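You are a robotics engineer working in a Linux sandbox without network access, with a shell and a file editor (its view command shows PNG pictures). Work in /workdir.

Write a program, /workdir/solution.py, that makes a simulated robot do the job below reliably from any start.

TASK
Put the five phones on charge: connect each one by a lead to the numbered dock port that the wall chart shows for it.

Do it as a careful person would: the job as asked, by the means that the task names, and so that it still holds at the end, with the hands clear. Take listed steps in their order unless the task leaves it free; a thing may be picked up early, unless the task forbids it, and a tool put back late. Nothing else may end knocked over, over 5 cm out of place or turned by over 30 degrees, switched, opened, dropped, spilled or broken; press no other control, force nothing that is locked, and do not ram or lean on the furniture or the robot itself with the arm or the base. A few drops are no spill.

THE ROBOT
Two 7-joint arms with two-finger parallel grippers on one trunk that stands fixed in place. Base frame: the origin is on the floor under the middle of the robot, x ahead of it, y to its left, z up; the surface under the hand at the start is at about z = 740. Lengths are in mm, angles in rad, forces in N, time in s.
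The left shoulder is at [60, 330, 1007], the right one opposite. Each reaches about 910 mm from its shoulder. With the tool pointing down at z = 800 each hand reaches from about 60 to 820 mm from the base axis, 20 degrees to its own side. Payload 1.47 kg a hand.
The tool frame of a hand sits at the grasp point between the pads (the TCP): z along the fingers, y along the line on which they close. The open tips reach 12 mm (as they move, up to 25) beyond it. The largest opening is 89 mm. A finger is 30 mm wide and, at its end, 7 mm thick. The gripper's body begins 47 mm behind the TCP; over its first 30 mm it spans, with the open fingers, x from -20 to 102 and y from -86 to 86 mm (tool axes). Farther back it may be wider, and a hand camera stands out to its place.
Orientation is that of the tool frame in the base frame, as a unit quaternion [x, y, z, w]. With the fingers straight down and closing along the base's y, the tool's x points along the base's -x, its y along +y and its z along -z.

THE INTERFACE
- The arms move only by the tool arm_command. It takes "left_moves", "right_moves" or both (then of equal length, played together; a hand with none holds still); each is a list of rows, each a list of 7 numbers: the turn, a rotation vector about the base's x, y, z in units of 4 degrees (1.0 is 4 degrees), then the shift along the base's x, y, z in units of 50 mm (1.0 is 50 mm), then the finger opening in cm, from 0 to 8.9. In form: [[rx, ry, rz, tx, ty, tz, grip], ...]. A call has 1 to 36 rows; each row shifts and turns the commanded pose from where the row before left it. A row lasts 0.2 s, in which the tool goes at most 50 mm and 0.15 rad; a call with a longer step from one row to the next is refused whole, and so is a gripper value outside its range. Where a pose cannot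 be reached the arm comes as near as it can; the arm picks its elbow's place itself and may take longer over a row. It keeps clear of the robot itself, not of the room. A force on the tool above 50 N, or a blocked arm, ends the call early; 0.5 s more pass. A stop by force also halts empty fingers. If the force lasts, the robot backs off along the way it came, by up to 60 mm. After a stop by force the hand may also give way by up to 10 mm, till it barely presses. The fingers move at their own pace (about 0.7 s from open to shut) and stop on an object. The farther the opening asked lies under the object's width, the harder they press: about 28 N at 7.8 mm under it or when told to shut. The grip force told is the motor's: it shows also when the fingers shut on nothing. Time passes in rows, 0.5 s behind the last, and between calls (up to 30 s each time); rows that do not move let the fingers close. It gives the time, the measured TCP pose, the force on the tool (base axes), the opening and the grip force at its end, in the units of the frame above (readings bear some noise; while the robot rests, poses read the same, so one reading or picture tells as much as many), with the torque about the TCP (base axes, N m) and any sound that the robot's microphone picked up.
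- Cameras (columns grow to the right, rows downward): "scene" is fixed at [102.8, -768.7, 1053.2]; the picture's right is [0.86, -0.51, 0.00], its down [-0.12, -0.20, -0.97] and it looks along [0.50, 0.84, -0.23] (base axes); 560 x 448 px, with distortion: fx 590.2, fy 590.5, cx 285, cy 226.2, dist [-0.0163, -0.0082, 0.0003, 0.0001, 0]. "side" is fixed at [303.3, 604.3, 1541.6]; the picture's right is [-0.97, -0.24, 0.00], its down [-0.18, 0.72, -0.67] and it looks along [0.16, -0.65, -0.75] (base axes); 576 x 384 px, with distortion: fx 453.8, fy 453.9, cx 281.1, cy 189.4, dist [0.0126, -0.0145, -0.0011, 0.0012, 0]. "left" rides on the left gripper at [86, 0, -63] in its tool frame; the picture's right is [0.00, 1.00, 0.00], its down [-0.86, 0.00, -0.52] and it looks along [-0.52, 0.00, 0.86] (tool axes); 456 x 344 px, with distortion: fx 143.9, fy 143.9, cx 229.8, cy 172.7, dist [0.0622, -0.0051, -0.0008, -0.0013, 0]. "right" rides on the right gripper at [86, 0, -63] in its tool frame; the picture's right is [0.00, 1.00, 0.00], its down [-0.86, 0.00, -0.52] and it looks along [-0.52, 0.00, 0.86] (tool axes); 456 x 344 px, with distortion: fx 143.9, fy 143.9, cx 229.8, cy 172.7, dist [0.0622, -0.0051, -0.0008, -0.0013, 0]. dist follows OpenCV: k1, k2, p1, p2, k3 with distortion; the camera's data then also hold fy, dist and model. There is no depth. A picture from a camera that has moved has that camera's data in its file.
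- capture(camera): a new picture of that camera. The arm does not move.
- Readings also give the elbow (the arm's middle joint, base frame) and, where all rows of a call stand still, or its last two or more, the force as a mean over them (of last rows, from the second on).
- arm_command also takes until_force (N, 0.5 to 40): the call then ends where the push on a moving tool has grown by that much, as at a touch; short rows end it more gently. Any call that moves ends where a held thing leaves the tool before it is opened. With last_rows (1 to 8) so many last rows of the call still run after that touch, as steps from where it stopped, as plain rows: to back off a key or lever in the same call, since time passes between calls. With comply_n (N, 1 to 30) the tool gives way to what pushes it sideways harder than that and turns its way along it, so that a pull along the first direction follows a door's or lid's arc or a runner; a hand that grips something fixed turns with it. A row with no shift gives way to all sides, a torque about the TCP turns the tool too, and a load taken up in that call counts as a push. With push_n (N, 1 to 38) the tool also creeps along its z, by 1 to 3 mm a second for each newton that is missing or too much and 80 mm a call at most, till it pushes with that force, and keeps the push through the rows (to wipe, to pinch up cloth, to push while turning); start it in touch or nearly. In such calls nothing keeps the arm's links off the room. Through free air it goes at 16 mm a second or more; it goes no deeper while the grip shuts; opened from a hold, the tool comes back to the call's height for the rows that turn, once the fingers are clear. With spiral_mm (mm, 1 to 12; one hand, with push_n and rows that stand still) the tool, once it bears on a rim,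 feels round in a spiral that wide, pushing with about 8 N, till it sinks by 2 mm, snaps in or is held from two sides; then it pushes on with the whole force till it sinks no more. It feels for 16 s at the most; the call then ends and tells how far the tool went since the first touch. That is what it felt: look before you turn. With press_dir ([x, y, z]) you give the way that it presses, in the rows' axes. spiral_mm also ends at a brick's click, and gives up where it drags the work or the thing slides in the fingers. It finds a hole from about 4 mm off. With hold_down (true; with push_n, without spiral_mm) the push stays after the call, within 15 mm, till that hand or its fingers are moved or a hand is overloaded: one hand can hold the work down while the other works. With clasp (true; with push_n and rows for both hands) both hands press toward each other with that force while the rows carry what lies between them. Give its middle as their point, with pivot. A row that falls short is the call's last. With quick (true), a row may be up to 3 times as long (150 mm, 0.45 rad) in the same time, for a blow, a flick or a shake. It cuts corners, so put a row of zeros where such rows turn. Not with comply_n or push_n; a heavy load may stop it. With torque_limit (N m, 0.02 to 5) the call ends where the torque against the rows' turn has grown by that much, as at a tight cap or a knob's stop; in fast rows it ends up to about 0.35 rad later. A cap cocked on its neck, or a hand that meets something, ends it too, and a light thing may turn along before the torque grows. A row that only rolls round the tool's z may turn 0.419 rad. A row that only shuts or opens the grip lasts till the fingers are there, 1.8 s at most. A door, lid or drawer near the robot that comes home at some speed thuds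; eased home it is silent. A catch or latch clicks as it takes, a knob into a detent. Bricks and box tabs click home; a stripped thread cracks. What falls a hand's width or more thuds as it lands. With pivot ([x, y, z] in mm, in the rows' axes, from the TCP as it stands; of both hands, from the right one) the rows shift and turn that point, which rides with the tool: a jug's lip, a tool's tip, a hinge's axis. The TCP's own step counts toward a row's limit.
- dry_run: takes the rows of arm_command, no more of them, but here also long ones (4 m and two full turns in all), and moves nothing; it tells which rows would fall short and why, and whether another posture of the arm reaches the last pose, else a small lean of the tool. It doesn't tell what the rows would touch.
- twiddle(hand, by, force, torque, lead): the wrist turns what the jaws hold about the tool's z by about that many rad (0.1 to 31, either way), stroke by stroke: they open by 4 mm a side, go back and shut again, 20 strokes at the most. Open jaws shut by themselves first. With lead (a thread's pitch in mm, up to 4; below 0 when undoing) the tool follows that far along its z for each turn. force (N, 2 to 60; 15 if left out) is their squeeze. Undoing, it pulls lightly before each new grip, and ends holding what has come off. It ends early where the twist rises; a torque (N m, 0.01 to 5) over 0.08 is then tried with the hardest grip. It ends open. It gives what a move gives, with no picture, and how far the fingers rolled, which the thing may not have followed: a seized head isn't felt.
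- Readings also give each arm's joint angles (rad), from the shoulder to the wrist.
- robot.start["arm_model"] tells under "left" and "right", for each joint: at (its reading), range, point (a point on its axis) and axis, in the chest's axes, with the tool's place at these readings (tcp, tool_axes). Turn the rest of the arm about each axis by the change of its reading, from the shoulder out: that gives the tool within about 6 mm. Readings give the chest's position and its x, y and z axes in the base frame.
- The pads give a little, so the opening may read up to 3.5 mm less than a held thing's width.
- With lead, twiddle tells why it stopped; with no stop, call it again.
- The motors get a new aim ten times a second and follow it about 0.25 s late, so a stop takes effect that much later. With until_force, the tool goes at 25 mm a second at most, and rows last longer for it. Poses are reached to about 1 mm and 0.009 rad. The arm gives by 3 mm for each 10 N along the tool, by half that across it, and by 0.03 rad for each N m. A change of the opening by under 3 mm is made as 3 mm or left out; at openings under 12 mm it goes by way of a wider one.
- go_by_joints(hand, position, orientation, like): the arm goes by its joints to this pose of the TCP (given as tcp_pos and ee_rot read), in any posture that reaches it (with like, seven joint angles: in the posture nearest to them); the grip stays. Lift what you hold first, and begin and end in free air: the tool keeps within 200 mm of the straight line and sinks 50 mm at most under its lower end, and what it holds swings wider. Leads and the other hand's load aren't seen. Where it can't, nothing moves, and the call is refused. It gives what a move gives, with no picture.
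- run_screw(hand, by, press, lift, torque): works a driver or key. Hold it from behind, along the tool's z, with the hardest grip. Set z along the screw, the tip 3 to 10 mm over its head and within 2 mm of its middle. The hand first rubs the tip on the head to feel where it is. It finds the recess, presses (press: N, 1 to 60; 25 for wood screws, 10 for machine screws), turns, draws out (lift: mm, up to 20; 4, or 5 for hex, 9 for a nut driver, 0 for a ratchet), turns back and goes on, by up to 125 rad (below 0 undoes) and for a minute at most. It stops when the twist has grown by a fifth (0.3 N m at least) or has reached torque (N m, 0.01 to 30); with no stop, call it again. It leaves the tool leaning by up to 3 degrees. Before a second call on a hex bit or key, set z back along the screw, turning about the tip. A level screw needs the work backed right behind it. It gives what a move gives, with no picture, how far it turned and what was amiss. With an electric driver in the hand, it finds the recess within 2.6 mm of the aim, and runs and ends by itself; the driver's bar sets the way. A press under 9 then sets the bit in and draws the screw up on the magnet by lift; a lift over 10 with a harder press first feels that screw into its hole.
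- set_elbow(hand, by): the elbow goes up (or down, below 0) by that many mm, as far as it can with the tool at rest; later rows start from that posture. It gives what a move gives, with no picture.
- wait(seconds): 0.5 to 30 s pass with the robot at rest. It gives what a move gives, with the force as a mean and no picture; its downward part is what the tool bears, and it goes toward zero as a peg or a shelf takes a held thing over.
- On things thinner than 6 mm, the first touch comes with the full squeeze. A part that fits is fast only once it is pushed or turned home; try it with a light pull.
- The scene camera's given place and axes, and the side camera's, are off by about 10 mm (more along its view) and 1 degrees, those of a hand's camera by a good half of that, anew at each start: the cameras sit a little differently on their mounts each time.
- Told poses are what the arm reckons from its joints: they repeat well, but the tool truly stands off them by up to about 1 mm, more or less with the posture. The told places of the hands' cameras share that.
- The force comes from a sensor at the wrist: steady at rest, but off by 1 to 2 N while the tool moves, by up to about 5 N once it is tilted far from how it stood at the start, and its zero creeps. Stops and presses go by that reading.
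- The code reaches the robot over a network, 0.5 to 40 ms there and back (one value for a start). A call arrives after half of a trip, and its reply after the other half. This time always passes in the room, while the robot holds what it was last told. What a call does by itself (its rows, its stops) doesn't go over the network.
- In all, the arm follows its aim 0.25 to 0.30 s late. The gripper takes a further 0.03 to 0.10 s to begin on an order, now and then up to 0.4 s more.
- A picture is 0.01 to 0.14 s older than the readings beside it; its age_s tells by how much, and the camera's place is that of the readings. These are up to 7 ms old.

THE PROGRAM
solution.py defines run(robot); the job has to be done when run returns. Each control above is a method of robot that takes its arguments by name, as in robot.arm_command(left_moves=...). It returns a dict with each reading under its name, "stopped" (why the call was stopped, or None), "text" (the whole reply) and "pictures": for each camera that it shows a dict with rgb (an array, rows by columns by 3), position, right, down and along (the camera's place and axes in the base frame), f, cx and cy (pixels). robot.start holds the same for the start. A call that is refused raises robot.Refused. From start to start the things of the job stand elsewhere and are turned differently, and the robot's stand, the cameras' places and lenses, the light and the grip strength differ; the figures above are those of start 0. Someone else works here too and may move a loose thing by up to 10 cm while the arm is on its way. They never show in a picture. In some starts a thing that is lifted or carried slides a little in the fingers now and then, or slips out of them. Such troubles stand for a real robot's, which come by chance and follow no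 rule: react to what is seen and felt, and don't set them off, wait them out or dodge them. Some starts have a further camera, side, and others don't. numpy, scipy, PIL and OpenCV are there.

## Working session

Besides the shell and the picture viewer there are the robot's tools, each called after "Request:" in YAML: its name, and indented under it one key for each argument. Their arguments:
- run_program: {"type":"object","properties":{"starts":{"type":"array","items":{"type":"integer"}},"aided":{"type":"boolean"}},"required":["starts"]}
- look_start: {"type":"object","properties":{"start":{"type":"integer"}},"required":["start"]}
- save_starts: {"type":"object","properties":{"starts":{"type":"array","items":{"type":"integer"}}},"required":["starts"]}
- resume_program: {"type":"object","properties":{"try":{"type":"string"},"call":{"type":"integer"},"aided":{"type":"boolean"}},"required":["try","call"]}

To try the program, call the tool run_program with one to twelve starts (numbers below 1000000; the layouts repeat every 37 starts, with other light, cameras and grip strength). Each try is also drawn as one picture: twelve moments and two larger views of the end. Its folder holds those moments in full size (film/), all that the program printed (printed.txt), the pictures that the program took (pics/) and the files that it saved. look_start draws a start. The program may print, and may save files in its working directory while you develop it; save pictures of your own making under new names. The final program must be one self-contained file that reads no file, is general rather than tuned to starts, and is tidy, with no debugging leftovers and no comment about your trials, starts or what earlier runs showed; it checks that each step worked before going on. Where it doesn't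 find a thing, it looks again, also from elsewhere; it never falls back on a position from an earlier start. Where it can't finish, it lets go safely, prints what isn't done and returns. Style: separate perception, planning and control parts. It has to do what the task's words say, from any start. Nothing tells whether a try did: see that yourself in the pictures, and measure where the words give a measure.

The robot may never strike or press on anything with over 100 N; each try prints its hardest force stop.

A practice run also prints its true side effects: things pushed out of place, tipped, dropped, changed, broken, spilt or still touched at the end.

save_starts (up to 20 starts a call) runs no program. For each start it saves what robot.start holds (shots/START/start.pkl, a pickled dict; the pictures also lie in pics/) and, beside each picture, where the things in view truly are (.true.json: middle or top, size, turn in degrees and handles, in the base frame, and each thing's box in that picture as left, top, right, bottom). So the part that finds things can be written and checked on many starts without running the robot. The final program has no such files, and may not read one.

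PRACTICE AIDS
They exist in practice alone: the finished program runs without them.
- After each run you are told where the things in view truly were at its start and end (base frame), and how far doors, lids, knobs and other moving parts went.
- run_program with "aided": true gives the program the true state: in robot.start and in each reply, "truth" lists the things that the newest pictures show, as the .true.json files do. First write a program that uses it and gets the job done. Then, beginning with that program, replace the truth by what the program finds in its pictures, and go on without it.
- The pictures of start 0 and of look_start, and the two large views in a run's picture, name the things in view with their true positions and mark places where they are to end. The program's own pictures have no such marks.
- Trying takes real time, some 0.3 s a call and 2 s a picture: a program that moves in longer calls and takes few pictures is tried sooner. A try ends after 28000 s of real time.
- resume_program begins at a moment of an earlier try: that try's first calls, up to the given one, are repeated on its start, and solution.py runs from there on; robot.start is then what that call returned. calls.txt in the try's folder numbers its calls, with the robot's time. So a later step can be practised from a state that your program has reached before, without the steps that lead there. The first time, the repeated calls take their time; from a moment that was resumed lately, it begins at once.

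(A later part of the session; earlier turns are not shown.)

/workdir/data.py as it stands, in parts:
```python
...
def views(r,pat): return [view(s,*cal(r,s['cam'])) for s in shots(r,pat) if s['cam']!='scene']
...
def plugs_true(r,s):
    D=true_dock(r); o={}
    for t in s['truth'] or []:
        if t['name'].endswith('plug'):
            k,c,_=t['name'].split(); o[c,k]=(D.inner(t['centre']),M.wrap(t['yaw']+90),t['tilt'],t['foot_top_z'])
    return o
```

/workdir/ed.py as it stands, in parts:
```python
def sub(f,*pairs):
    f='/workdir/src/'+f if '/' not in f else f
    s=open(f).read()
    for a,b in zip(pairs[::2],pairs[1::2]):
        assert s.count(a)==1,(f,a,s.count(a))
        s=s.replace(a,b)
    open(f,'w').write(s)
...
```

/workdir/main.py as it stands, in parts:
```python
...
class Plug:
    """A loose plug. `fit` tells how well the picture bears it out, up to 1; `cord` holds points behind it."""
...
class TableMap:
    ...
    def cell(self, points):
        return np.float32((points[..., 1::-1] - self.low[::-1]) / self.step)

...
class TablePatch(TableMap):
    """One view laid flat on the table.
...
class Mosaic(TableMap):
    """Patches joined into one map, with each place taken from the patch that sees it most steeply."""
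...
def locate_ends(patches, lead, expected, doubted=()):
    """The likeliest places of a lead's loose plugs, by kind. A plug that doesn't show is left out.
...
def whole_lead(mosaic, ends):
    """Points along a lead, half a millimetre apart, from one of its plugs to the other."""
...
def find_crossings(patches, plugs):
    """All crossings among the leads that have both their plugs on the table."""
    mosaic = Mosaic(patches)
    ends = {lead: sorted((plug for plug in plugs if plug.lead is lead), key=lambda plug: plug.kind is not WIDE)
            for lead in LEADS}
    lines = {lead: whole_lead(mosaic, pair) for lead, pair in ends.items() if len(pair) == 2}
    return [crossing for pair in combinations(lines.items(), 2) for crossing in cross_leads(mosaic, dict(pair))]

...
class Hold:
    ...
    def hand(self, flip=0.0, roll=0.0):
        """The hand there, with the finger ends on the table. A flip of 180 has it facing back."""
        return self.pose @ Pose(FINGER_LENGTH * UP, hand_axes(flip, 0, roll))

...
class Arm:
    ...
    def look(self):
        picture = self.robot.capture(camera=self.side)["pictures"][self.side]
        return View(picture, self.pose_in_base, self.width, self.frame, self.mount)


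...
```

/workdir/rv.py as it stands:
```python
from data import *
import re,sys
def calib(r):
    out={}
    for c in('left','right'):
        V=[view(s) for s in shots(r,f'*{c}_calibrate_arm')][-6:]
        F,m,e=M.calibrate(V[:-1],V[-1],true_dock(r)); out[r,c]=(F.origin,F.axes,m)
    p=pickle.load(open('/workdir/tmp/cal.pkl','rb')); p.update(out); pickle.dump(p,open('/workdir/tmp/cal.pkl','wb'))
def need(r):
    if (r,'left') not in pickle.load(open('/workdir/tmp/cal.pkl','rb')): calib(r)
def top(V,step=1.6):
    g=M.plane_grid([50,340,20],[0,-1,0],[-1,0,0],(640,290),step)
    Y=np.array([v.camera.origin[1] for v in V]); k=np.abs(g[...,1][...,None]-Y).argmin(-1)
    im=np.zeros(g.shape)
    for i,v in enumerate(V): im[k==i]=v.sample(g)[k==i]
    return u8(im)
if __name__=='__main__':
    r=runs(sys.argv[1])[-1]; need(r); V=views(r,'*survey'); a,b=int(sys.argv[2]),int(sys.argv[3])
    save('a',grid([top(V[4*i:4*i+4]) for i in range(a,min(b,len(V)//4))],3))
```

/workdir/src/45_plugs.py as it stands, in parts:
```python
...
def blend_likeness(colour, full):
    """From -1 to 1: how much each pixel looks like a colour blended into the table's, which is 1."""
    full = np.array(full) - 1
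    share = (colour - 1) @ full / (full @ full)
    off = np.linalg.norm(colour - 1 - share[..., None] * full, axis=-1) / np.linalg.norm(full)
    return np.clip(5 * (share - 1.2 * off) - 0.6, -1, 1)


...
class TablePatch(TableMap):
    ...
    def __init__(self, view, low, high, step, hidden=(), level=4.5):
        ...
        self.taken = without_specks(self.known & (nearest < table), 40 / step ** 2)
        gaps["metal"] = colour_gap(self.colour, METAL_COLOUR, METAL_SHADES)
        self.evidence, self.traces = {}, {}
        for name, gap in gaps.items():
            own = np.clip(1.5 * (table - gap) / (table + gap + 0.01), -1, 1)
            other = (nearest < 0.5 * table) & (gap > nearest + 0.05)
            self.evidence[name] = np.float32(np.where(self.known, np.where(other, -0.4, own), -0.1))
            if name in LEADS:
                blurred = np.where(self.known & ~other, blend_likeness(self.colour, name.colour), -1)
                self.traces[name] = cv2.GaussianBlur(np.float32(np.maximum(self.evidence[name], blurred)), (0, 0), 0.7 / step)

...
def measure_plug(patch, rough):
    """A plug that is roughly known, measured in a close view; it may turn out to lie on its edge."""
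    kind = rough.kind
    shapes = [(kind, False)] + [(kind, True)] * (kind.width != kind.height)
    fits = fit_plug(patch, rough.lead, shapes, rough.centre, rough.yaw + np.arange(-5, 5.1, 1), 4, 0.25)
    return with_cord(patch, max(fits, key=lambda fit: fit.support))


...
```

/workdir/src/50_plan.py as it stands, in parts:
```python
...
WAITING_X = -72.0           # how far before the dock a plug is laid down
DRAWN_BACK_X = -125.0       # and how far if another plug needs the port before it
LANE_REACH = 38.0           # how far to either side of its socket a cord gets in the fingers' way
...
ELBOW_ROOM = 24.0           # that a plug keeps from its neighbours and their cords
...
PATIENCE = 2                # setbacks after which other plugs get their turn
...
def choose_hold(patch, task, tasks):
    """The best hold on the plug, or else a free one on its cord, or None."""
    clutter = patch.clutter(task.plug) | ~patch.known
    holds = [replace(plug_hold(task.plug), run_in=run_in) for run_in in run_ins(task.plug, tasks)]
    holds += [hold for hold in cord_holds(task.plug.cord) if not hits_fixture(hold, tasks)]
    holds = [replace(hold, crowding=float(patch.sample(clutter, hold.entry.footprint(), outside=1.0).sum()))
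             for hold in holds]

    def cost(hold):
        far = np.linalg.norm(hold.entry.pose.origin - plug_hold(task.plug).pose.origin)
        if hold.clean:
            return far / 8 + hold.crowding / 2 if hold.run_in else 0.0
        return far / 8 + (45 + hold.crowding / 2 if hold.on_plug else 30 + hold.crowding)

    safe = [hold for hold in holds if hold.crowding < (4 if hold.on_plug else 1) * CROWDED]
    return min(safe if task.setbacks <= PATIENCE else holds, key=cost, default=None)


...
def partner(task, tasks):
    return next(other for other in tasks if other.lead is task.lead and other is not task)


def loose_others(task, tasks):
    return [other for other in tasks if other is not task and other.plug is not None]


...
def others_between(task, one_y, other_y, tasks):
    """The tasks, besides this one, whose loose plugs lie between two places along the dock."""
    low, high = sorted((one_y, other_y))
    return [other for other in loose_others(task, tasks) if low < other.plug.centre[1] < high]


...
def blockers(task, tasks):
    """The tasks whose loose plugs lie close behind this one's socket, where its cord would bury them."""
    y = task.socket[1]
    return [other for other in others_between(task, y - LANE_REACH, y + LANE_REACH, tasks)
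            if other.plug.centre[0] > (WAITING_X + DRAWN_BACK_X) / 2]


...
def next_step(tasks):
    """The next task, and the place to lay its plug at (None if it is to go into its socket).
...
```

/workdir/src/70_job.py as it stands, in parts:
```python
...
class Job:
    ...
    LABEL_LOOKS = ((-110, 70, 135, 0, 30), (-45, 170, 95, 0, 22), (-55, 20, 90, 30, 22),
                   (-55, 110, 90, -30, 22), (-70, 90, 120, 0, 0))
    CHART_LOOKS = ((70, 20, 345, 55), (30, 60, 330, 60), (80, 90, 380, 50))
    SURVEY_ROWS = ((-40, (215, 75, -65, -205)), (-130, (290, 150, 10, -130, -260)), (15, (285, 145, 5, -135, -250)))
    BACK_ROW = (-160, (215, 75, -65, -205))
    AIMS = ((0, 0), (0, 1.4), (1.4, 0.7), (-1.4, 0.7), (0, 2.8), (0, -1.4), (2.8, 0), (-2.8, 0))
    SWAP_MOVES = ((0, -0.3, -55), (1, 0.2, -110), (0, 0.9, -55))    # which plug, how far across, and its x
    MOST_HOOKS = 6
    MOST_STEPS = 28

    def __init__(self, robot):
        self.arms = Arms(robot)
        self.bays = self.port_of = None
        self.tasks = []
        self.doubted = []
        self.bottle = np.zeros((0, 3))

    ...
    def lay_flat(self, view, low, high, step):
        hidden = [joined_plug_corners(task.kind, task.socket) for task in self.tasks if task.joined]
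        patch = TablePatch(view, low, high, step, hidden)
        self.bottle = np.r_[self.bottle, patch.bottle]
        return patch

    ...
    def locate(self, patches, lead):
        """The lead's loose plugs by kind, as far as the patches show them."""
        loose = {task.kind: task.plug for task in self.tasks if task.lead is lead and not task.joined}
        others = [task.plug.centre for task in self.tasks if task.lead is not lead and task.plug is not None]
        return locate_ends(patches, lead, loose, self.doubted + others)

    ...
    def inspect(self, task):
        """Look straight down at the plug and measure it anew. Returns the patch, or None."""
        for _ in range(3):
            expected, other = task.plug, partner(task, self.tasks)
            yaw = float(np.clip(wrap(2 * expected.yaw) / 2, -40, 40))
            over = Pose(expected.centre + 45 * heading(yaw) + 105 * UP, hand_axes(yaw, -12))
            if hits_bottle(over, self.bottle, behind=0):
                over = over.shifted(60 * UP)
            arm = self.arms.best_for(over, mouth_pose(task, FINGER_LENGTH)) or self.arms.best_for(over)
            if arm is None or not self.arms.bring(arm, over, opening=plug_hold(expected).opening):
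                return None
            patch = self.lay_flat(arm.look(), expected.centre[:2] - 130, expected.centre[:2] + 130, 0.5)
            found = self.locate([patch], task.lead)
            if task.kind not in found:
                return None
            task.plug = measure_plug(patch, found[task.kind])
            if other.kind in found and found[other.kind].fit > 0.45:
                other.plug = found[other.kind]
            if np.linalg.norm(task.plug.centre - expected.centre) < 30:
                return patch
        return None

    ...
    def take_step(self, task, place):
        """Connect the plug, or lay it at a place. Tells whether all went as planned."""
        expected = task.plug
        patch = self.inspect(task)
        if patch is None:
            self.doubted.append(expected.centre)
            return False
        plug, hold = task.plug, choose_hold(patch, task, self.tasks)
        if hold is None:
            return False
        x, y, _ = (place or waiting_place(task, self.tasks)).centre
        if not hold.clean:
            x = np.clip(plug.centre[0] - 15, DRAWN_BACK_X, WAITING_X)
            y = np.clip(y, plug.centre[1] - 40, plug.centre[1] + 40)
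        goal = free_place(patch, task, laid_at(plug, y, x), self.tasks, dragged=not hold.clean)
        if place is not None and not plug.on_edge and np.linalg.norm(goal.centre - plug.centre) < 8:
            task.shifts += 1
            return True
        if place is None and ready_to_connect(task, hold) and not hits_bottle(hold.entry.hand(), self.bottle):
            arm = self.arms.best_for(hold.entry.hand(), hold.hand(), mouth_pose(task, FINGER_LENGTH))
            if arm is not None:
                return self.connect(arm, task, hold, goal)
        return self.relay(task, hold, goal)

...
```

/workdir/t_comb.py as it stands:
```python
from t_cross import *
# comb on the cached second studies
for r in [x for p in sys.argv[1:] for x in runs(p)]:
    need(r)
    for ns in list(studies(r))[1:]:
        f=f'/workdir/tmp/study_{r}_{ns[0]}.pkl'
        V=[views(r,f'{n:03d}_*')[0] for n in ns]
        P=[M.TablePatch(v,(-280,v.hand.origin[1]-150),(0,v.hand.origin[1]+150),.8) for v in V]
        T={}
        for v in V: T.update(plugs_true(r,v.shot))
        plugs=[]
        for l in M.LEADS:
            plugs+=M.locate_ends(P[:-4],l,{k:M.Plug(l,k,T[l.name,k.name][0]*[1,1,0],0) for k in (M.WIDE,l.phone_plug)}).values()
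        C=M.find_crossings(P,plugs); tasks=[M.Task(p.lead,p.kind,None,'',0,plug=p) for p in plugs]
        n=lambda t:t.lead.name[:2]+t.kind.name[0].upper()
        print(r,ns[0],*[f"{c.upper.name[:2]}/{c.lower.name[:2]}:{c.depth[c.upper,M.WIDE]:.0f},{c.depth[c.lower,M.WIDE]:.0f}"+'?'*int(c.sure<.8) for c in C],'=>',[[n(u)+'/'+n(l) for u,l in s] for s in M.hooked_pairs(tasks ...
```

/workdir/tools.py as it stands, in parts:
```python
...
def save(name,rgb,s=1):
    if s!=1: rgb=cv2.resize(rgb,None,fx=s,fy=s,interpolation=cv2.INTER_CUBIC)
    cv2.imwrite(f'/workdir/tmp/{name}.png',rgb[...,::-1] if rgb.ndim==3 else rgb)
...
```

View /workdir/tmp/a.png

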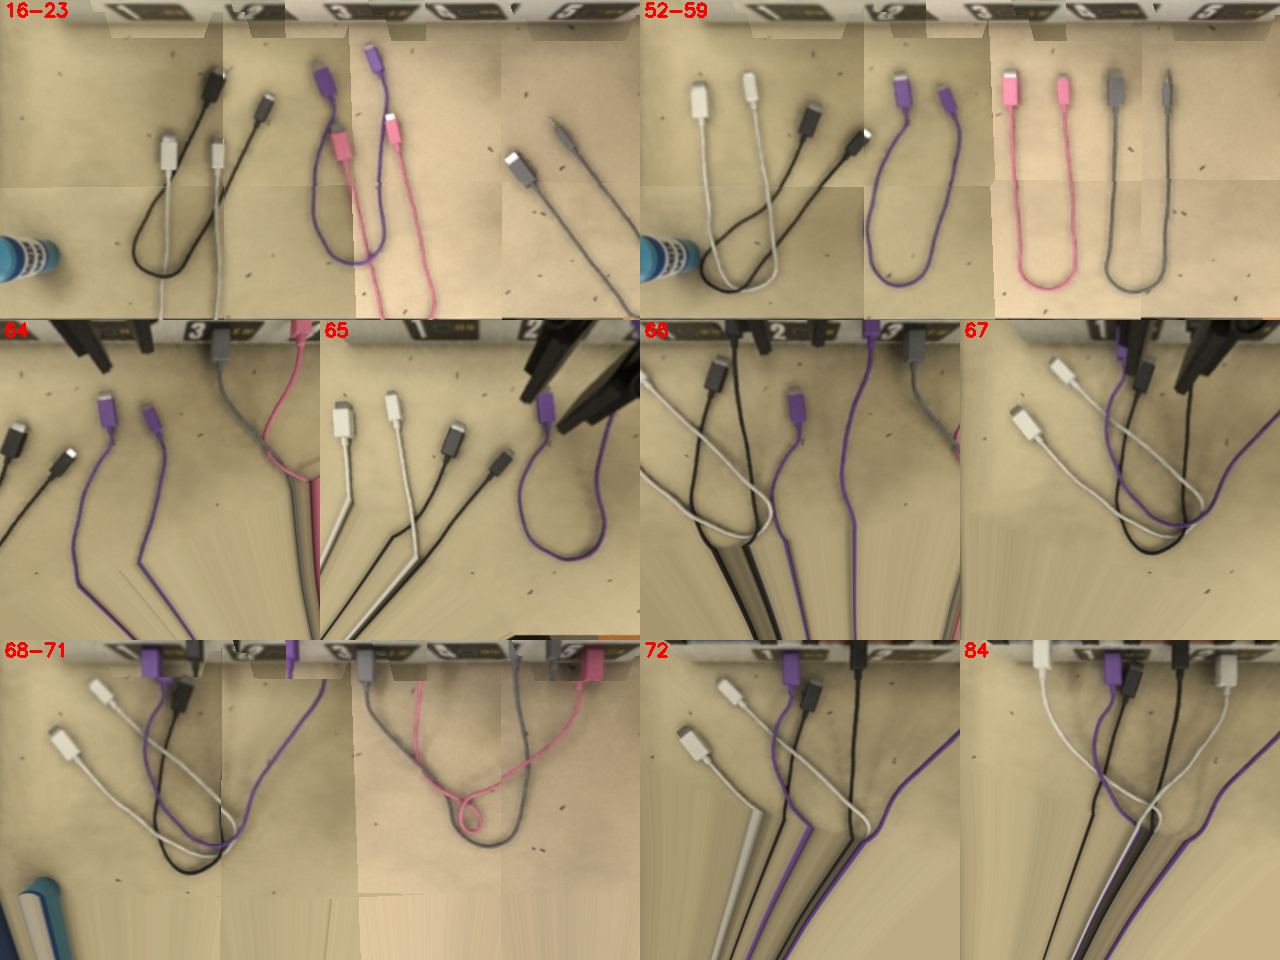

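```bash
cd /workdir && cat > t_trace.py <<'E'
from t_cross import *
r=sys.argv[1]; need(r); ims=[]
for it in sys.argv[2:]:
    a,b=map(int,it.split('-')); V=[views(r,f'{n:03d}_*')[0] for n in range(a,b+1)]
    P=[M.TablePatch(v,(-280,v.hand.origin[1]-150),(0,v.hand.origin[1]+150),.8) for v in V]
    T={}
    for v in V: T.update(plugs_true(r,v.shot))
    plugs=[]
    for l in M.LEADS: plugs+=M.locate_ends(P[:-4],l,{k:M.Plug(l,k,T[l.name,k.name][0]*[1,1,0],0) for k in (M.WIDE,l.phone_plug)}).values()
    mos=M.Mosaic(P); im=cv2.resize(u8(mos.colour*150),None,fx=1.5,fy=1.5); im0=im.copy()
    for l in M.LEADS:
        e=[p for p in plugs if p.lead is l]
        if len(e)==2:
            line=M.whole_lead(mos,e); print(l.name,len(line)//2,end=' '); cv2.polylines(im,[np.int32(mos.cell(line)*1.5)],False,dict(white=(0,255,255),black=(255,0,0),purple=(0,255,0),pink=(0,0,255),grey=(255,255,0))[l.name],1)
    print(*[f"{c.upper.name[:2]}/{c.lower.name[:2]}:{c.depth[c.upper,M.WIDE]:.0f},{c.depth[c.lower,M.WIDE]:.0f}"+'?'*int(c.sure<.8) for c in M.find_crossings(P,plugs)])
    ims.append(np.hstack([x[::-1,::-1][:,:640] for x in (im0,im)]))
save('a',np.vstack(ims))
E
python t_trace.py 026_start158 52-59; grep -n -B14 -A8 "CORD \[-132" runs/026_start158/log.txt | cut -c1-170
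```

```text
white 450 black 439 purple 449 pink 452 grey 454 wh/bl:160,176 bl/wh:240,210 wh/bl:278,296 wh/bl:322,102
779-TASK black lead's wide plug into port 4 None
780-   #636 arm r t1118 [611.3, -311.8, 939.5] [-0.5, 15.1, 0.1] F [-0.1, 0.3, -0.6] w 22.0 q -2.7 
781-   #637 go_ r t1121 [329.1, -500.2, 1020.2] [-30.2, -0.2, 0.1] F [-0.5, -0.1, -0.3] w 22.0 q [-2.3, 1.2, 2.3, 2.3, -0.8, 1.8, -2.3] 
782-   #638 go_ l t1124 [614.5, 151.0, 939.4] [-5.5, 12.0, -0.1] F [-0.2, 0.1, -1.7] w 12.9 q [-0.4, 0.9, 1.2, 1.2, -0.7, 1.7, -2.6] 
783-   #639 arm l t1125 [614.4, 151.5, 844.5] [-5.5, 12.1, -0.1] F [-0.1, 0.1, -1.4] w 22.0 q -2.5 
784-   #640 shot 112 left inspect
785-INSPECT True [-27.5 215.5] -6  0.32 err [1. 0.] 0 [740.0, 749.0]
786-   #641 arm l t1127 [614.5, 150.3, 939.9] [-5.7, 12.0, -0.1] F [-0.3, -0.1, -1.5] w 22.0 q -2.6 
787-   #642 go_ l t1130 [464.0, 147.3, 939.2] [59.1, -0.1, -0.2] F [-0.2, -0.2, -0.8] w 22.0 q [-1.1, 0.6, 1.8, 2.2, -0.6, 1.2, -1.2] 
788-   #643 arm l t1131 [463.2, 147.0, 839.6] [59.1, -0.1, -0.1] F [-0.3, 0.2, -1.0] w 12.9 q -1.1 
789-   #644 arm l t1134 [463.8, 147.4, 771.2] [59.1, -0.0, -0.2] F [-0.3, 0.0, -1.0] w 12.9 q -1.0 
790-   #645 arm l t1136 [463.8, 147.5, 765.3] [59.1, -0.0, -0.2] F [-0.3, -0.1, -0.7] w 12.9 q -1.0 TOUCH
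791-   #646 arm l t1137 [463.7, 147.5, 766.4] [59.1, -0.1, -0.2] F [-0.3, 0.0, -1.0] w 12.9 q -1.0 
792-   #647 arm l t1138 [463.7, 147.5, 766.4] [59.1, -0.1, -0.2] F [-0.29, -0.1, -0.97] w 2.3 q -1.0 
793:RELAY to [-82. 196.   0.] CORD [-132.8  208.5    0. ]  rest -0.2 width 2.3 crowding 145 run [0. 0.]
794-   #648 arm l t1140 [458.1, 142.8, 767.4] [60.4, -0.6, -0.5] F [2.4, 0.9, -0.1] w 2.3 q -1.0 TOUCH
795-   #649 arm l t1141 [457.3, 143.0, 769.9] [60.3, -0.1, -0.2] F [2.3, 0.7, -0.6] w 2.3 q -1.0 
796-   #650 arm l t1143 [458.1, 144.1, 765.2] [60.3, -0.1, -0.2] F [2.6, 1.0, -0.2] w 2.3 q -1.0 TOUCH
797-   #651 arm l t1144 [456.6, 142.3, 765.1] [60.3, -0.1, -0.2] F [1.51, 0.3, 1.13] w 13.3 q -1.0 
798-   #652 arm l t1148 [453.1, 142.9, 844.5] [60.3, -0.1, -0.2] F [-0.2, -0.1, -1.3] w 13.3 q -1.1 
799-   #653 arm l t1149 [453.3, 142.8, 939.5] [60.3, -0.1, -0.3] F [-0.4, 0.1, -1.4] w 13.3 q -1.2 
800-   #654 go_ l t1151 [556.7, 154.5, 939.7] [0.4, 15.1, 0.2] F [-0.1, -0.2, -1.4] w 13.3 q [-0.4, 0.6, 1.0, 1.5, -0.4, 1.5, -2.5] 
801-   #655 arm l t1152 [556.7, 154.8, 874.4] [0.5, 15.1, 0.2] F [0.0, -0.2, -1.4] w 13.3 q -2.5 
```

View /workdir/tmp/a.png

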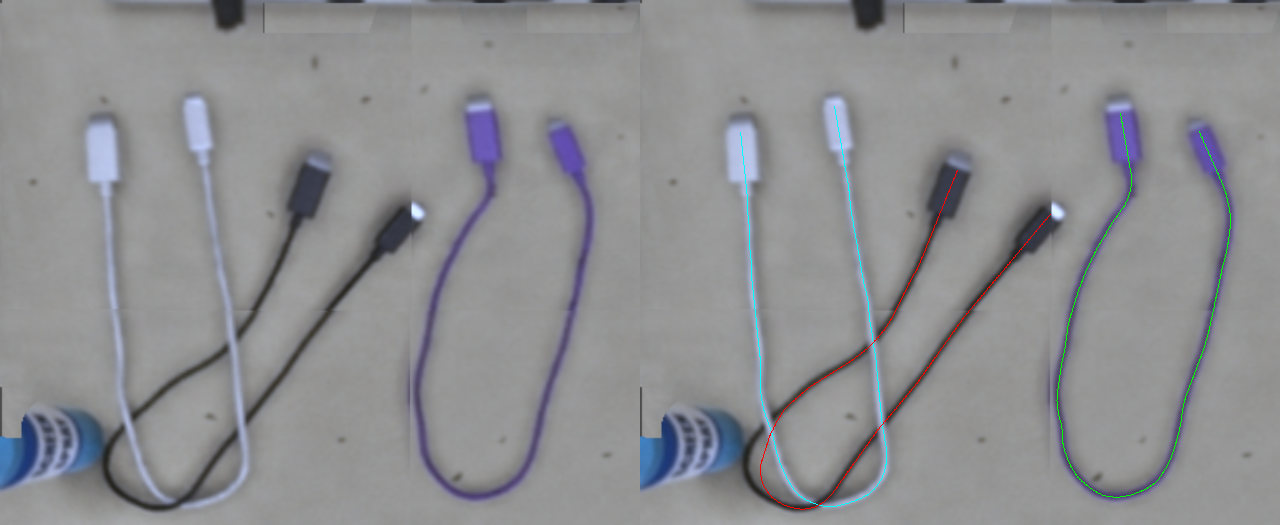

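```bash
cd /workdir && cat > e1.py <<'E'
from ed import *
sub('45_plugs.py','''                blurred = np.where(self.known & ~other, blend_likeness(self.colour, name.colour), -1)
''','''                blurred = np.where(seen & (bulky == 0) & ~bluish & ~other, blend_likeness(self.colour, name.colour), -1)
''')
sub('50_plan.py','''    return min(safe if task.setbacks <= PATIENCE else holds, key=cost, default=None)
''','''    return min(safe if task.setbacks < PATIENCE else holds, key=cost, default=None)
''','''    """The tasks whose loose plugs lie close behind this one's socket, where its cord would bury them."""
    y = task.socket[1]
    return [other for other in others_between(task, y - LANE_REACH, y + LANE_REACH, tasks)
            if other.plug.centre[0] > (WAITING_X + DRAWN_BACK_X) / 2]
''','''    """The tasks whose loose plugs this one's cord would bury behind its socket, or that kept it from being taken."""
    return [other for other in loose_others(task, tasks)
            if abs(other.plug.centre[1] - task.socket[1]) < LANE_REACH and other.plug.centre[0] > (WAITING_X + DRAWN_BACK_X) / 2
            or task.setbacks > other.setbacks and np.linalg.norm(other.plug.centre - task.plug.centre) < ELBOW_ROOM + 4]
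''')
sub('70_job.py','''        """Look straight down at the plug and measure it anew. Returns the patch, or None."""
        for _ in range(3):
            expected, other = task.plug, partner(task, self.tasks)
''','''        """Look straight down at the plug, and measure it and its neighbours anew. Returns the patch, or None."""
        for _ in range(3):
            expected = task.plug
''','''            patch = self.lay_flat(arm.look(), expected.centre[:2] - 130, expected.centre[:2] + 130, 0.5)
            found = self.locate([patch], task.lead)
            if task.kind not in found:
                return None
            task.plug = measure_plug(patch, found[task.kind])
            if other.kind in found and found[other.kind].fit > 0.45:
                other.plug = found[other.kind]
''','''            patch = self.lay_flat(arm.look(), expected.centre[:2] - [130, 140], expected.centre[:2] + [130, 140], 0.5)
            near = [other for other in loose_others(task, self.tasks) if abs(other.plug.centre[1] - expected.centre[1]) < 125]
            found = {lead: self.locate([patch], lead) for lead in {other.lead for other in (task, *near)}}
            if task.kind not in found[task.lead]:
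                return None
            task.plug = measure_plug(patch, found[task.lead][task.kind])
            for other in near:
                seen = found[other.lead].get(other.kind)
                if seen is not None and seen.fit > 0.5:
                    other.plug = seen
''','''        plug, hold = task.plug, choose_hold(patch, task, self.tasks)
''','''        if place is None and next_step(self.tasks)[0] is not task:
            return True
        plug, hold = task.plug, choose_hold(patch, task, self.tasks)
''','MOST_STEPS = 28','MOST_STEPS = 36')
E
python e1.py && python mk.py dbg wrap && python t_trace.py 026_start158 52-59 && python t_comb.py '026*' '023*'; cat t_reg.py
```

```text
white 450 black 448 purple 449 pink 452 grey 454 wh/bl:156,174 bl/wh:250,210 wh/bl:278,304 wh/bl:322,102
026_start158 52 wh/bl:156,174 bl/wh:250,210 wh/bl:278,304 wh/bl:322,102 => [['whS/blW', 'whW/blW', 'whS/blS', 'blS/whW']]
026_start176 48 bl/wh:120,166 wh/bl:223,298 bl/wh:344,281 bl/wh:62,331 gr/pi:184,244 pi/gr:318,113 => [['blW/whS', 'blW/whW', 'blS/whS', 'whW/blS'], ['piS/grW', 'grW/piS']]
from rv import *
import time
L={l.name:l for l in M.LEADS}; K={k.name:k for k in (M.WIDE,M.SLIM,M.ROUND)}
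n=bad=0; t0=time.time()
for r in [x for p in sys.argv[1:] for x in runs(p)]:
    need(r)
    for f,v in zip(sorted(glob.glob(f'/workdir/runs/{r}/shot_*inspect.pkl')),views(r,'*inspect')):
        T={k:t for k,t in plugs_true(r,v.shot).items() if t[0][0]<-25}
        c=v.hand.origin[:2]-45*M.heading(np.degrees(np.arctan2(-v.hand.axes[1,0],-v.hand.axes[0,0])))[:2]
        if not T: continue
        k=min(T,key=lambda k:np.linalg.norm(T[k][0][:2]-c))
        if np.linalg.norm(T[k][0][:2]-c)>50: continue
        lead=L[k[0]]; P=M.TablePatch(v,c-130,c+130,.5)
        exp={K[q[1]]:M.Plug(lead,K[q[1]],T[q][0]*[1,1,0],T[q][1]) for q in T if q[0]==k[0]}
        found=M.locate_ends([P],lead,exp); n+=1
        p=found.get(K[k[1]]); p=p and M.measure_plug(P,p)
        if p is None or np.linalg.norm(p.centre[:2]-T[k][0][:2])>3.5 or abs(M.wrap(p.yaw-T[k][1]))>6:
            bad+=1; print(r,os.path.basename(f)[5:8],k,T[k][0],round(T[k][1]),T[k][2:],'->',p and (p.centre[:2],round(p.yaw),p.on_edge,round(p.fit,2)))
print(n,bad,time.time()-t0)Traceback (most recent call last):
  File "/workdir/t_comb.py", line 6, in <module>
    f=f'/workdir/tmp/study_{r}_{ns[0]}.pkl'
                                ~~^^^
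IndexError: list index out of range
```

```bash
cd /workdir && sed -i 's/for ns in list(studies(r))\[1:\]:/for ns in [n for n in studies(r) if n][1:]:/' t_comb.py && python t_comb.py '026*176' '023*t10' '023*t2' | cut -c1-250; python t_reg.py '026*' '025*13[14]' | cut -c1-200
```

```text
026_start176 48 bl/wh:120,166 wh/bl:223,298 bl/wh:344,281 bl/wh:62,331 gr/pi:184,244 pi/gr:318,113 => [['blW/whS', 'blW/whW', 'blS/whS', 'whW/blS'], ['piS/grW', 'grW/piS']]
026_start176 73 gr/pi:186,244 pi/gr:317,118 => [['piS/grW', 'grW/piS']]
026_start176 88 gr/pi:218,248 gr/pi:167,296 => []
023_start10 48 wh/bl:153,181 bl/wh:248,200 wh/bl:278,306 wh/bl:310,114 => [['whS/blW', 'whW/blW', 'whS/blS', 'blS/whW']]
023_start10 66 bl/wh:174,223 bl/wh:256,223 wh/bl:278,302 wh/bl:278,126 => [['whS/blW', 'blW/whW', 'whS/blS', 'blS/whW']]
023_start2 34 wh/bl:242,151 bl/wh:80,312 pu/pi:248,200 pi/pu:130,320 => [['blW/whS', 'whS/blW'], ['piW/puS', 'puS/piW']]
023_start2 52 wh/bl:243,185 bl/wh:131,298 pu/pi:248,200 pi/pu:130,318 => [['blW/whS', 'whS/blW'], ['piW/puS', 'puS/piW']]
023_start2 65 pu/pi:248,200 pi/pu:128,320 => [['piW/puS', 'puS/piW']]
023_start2 78 => []
148 0 103.79827094078064
```

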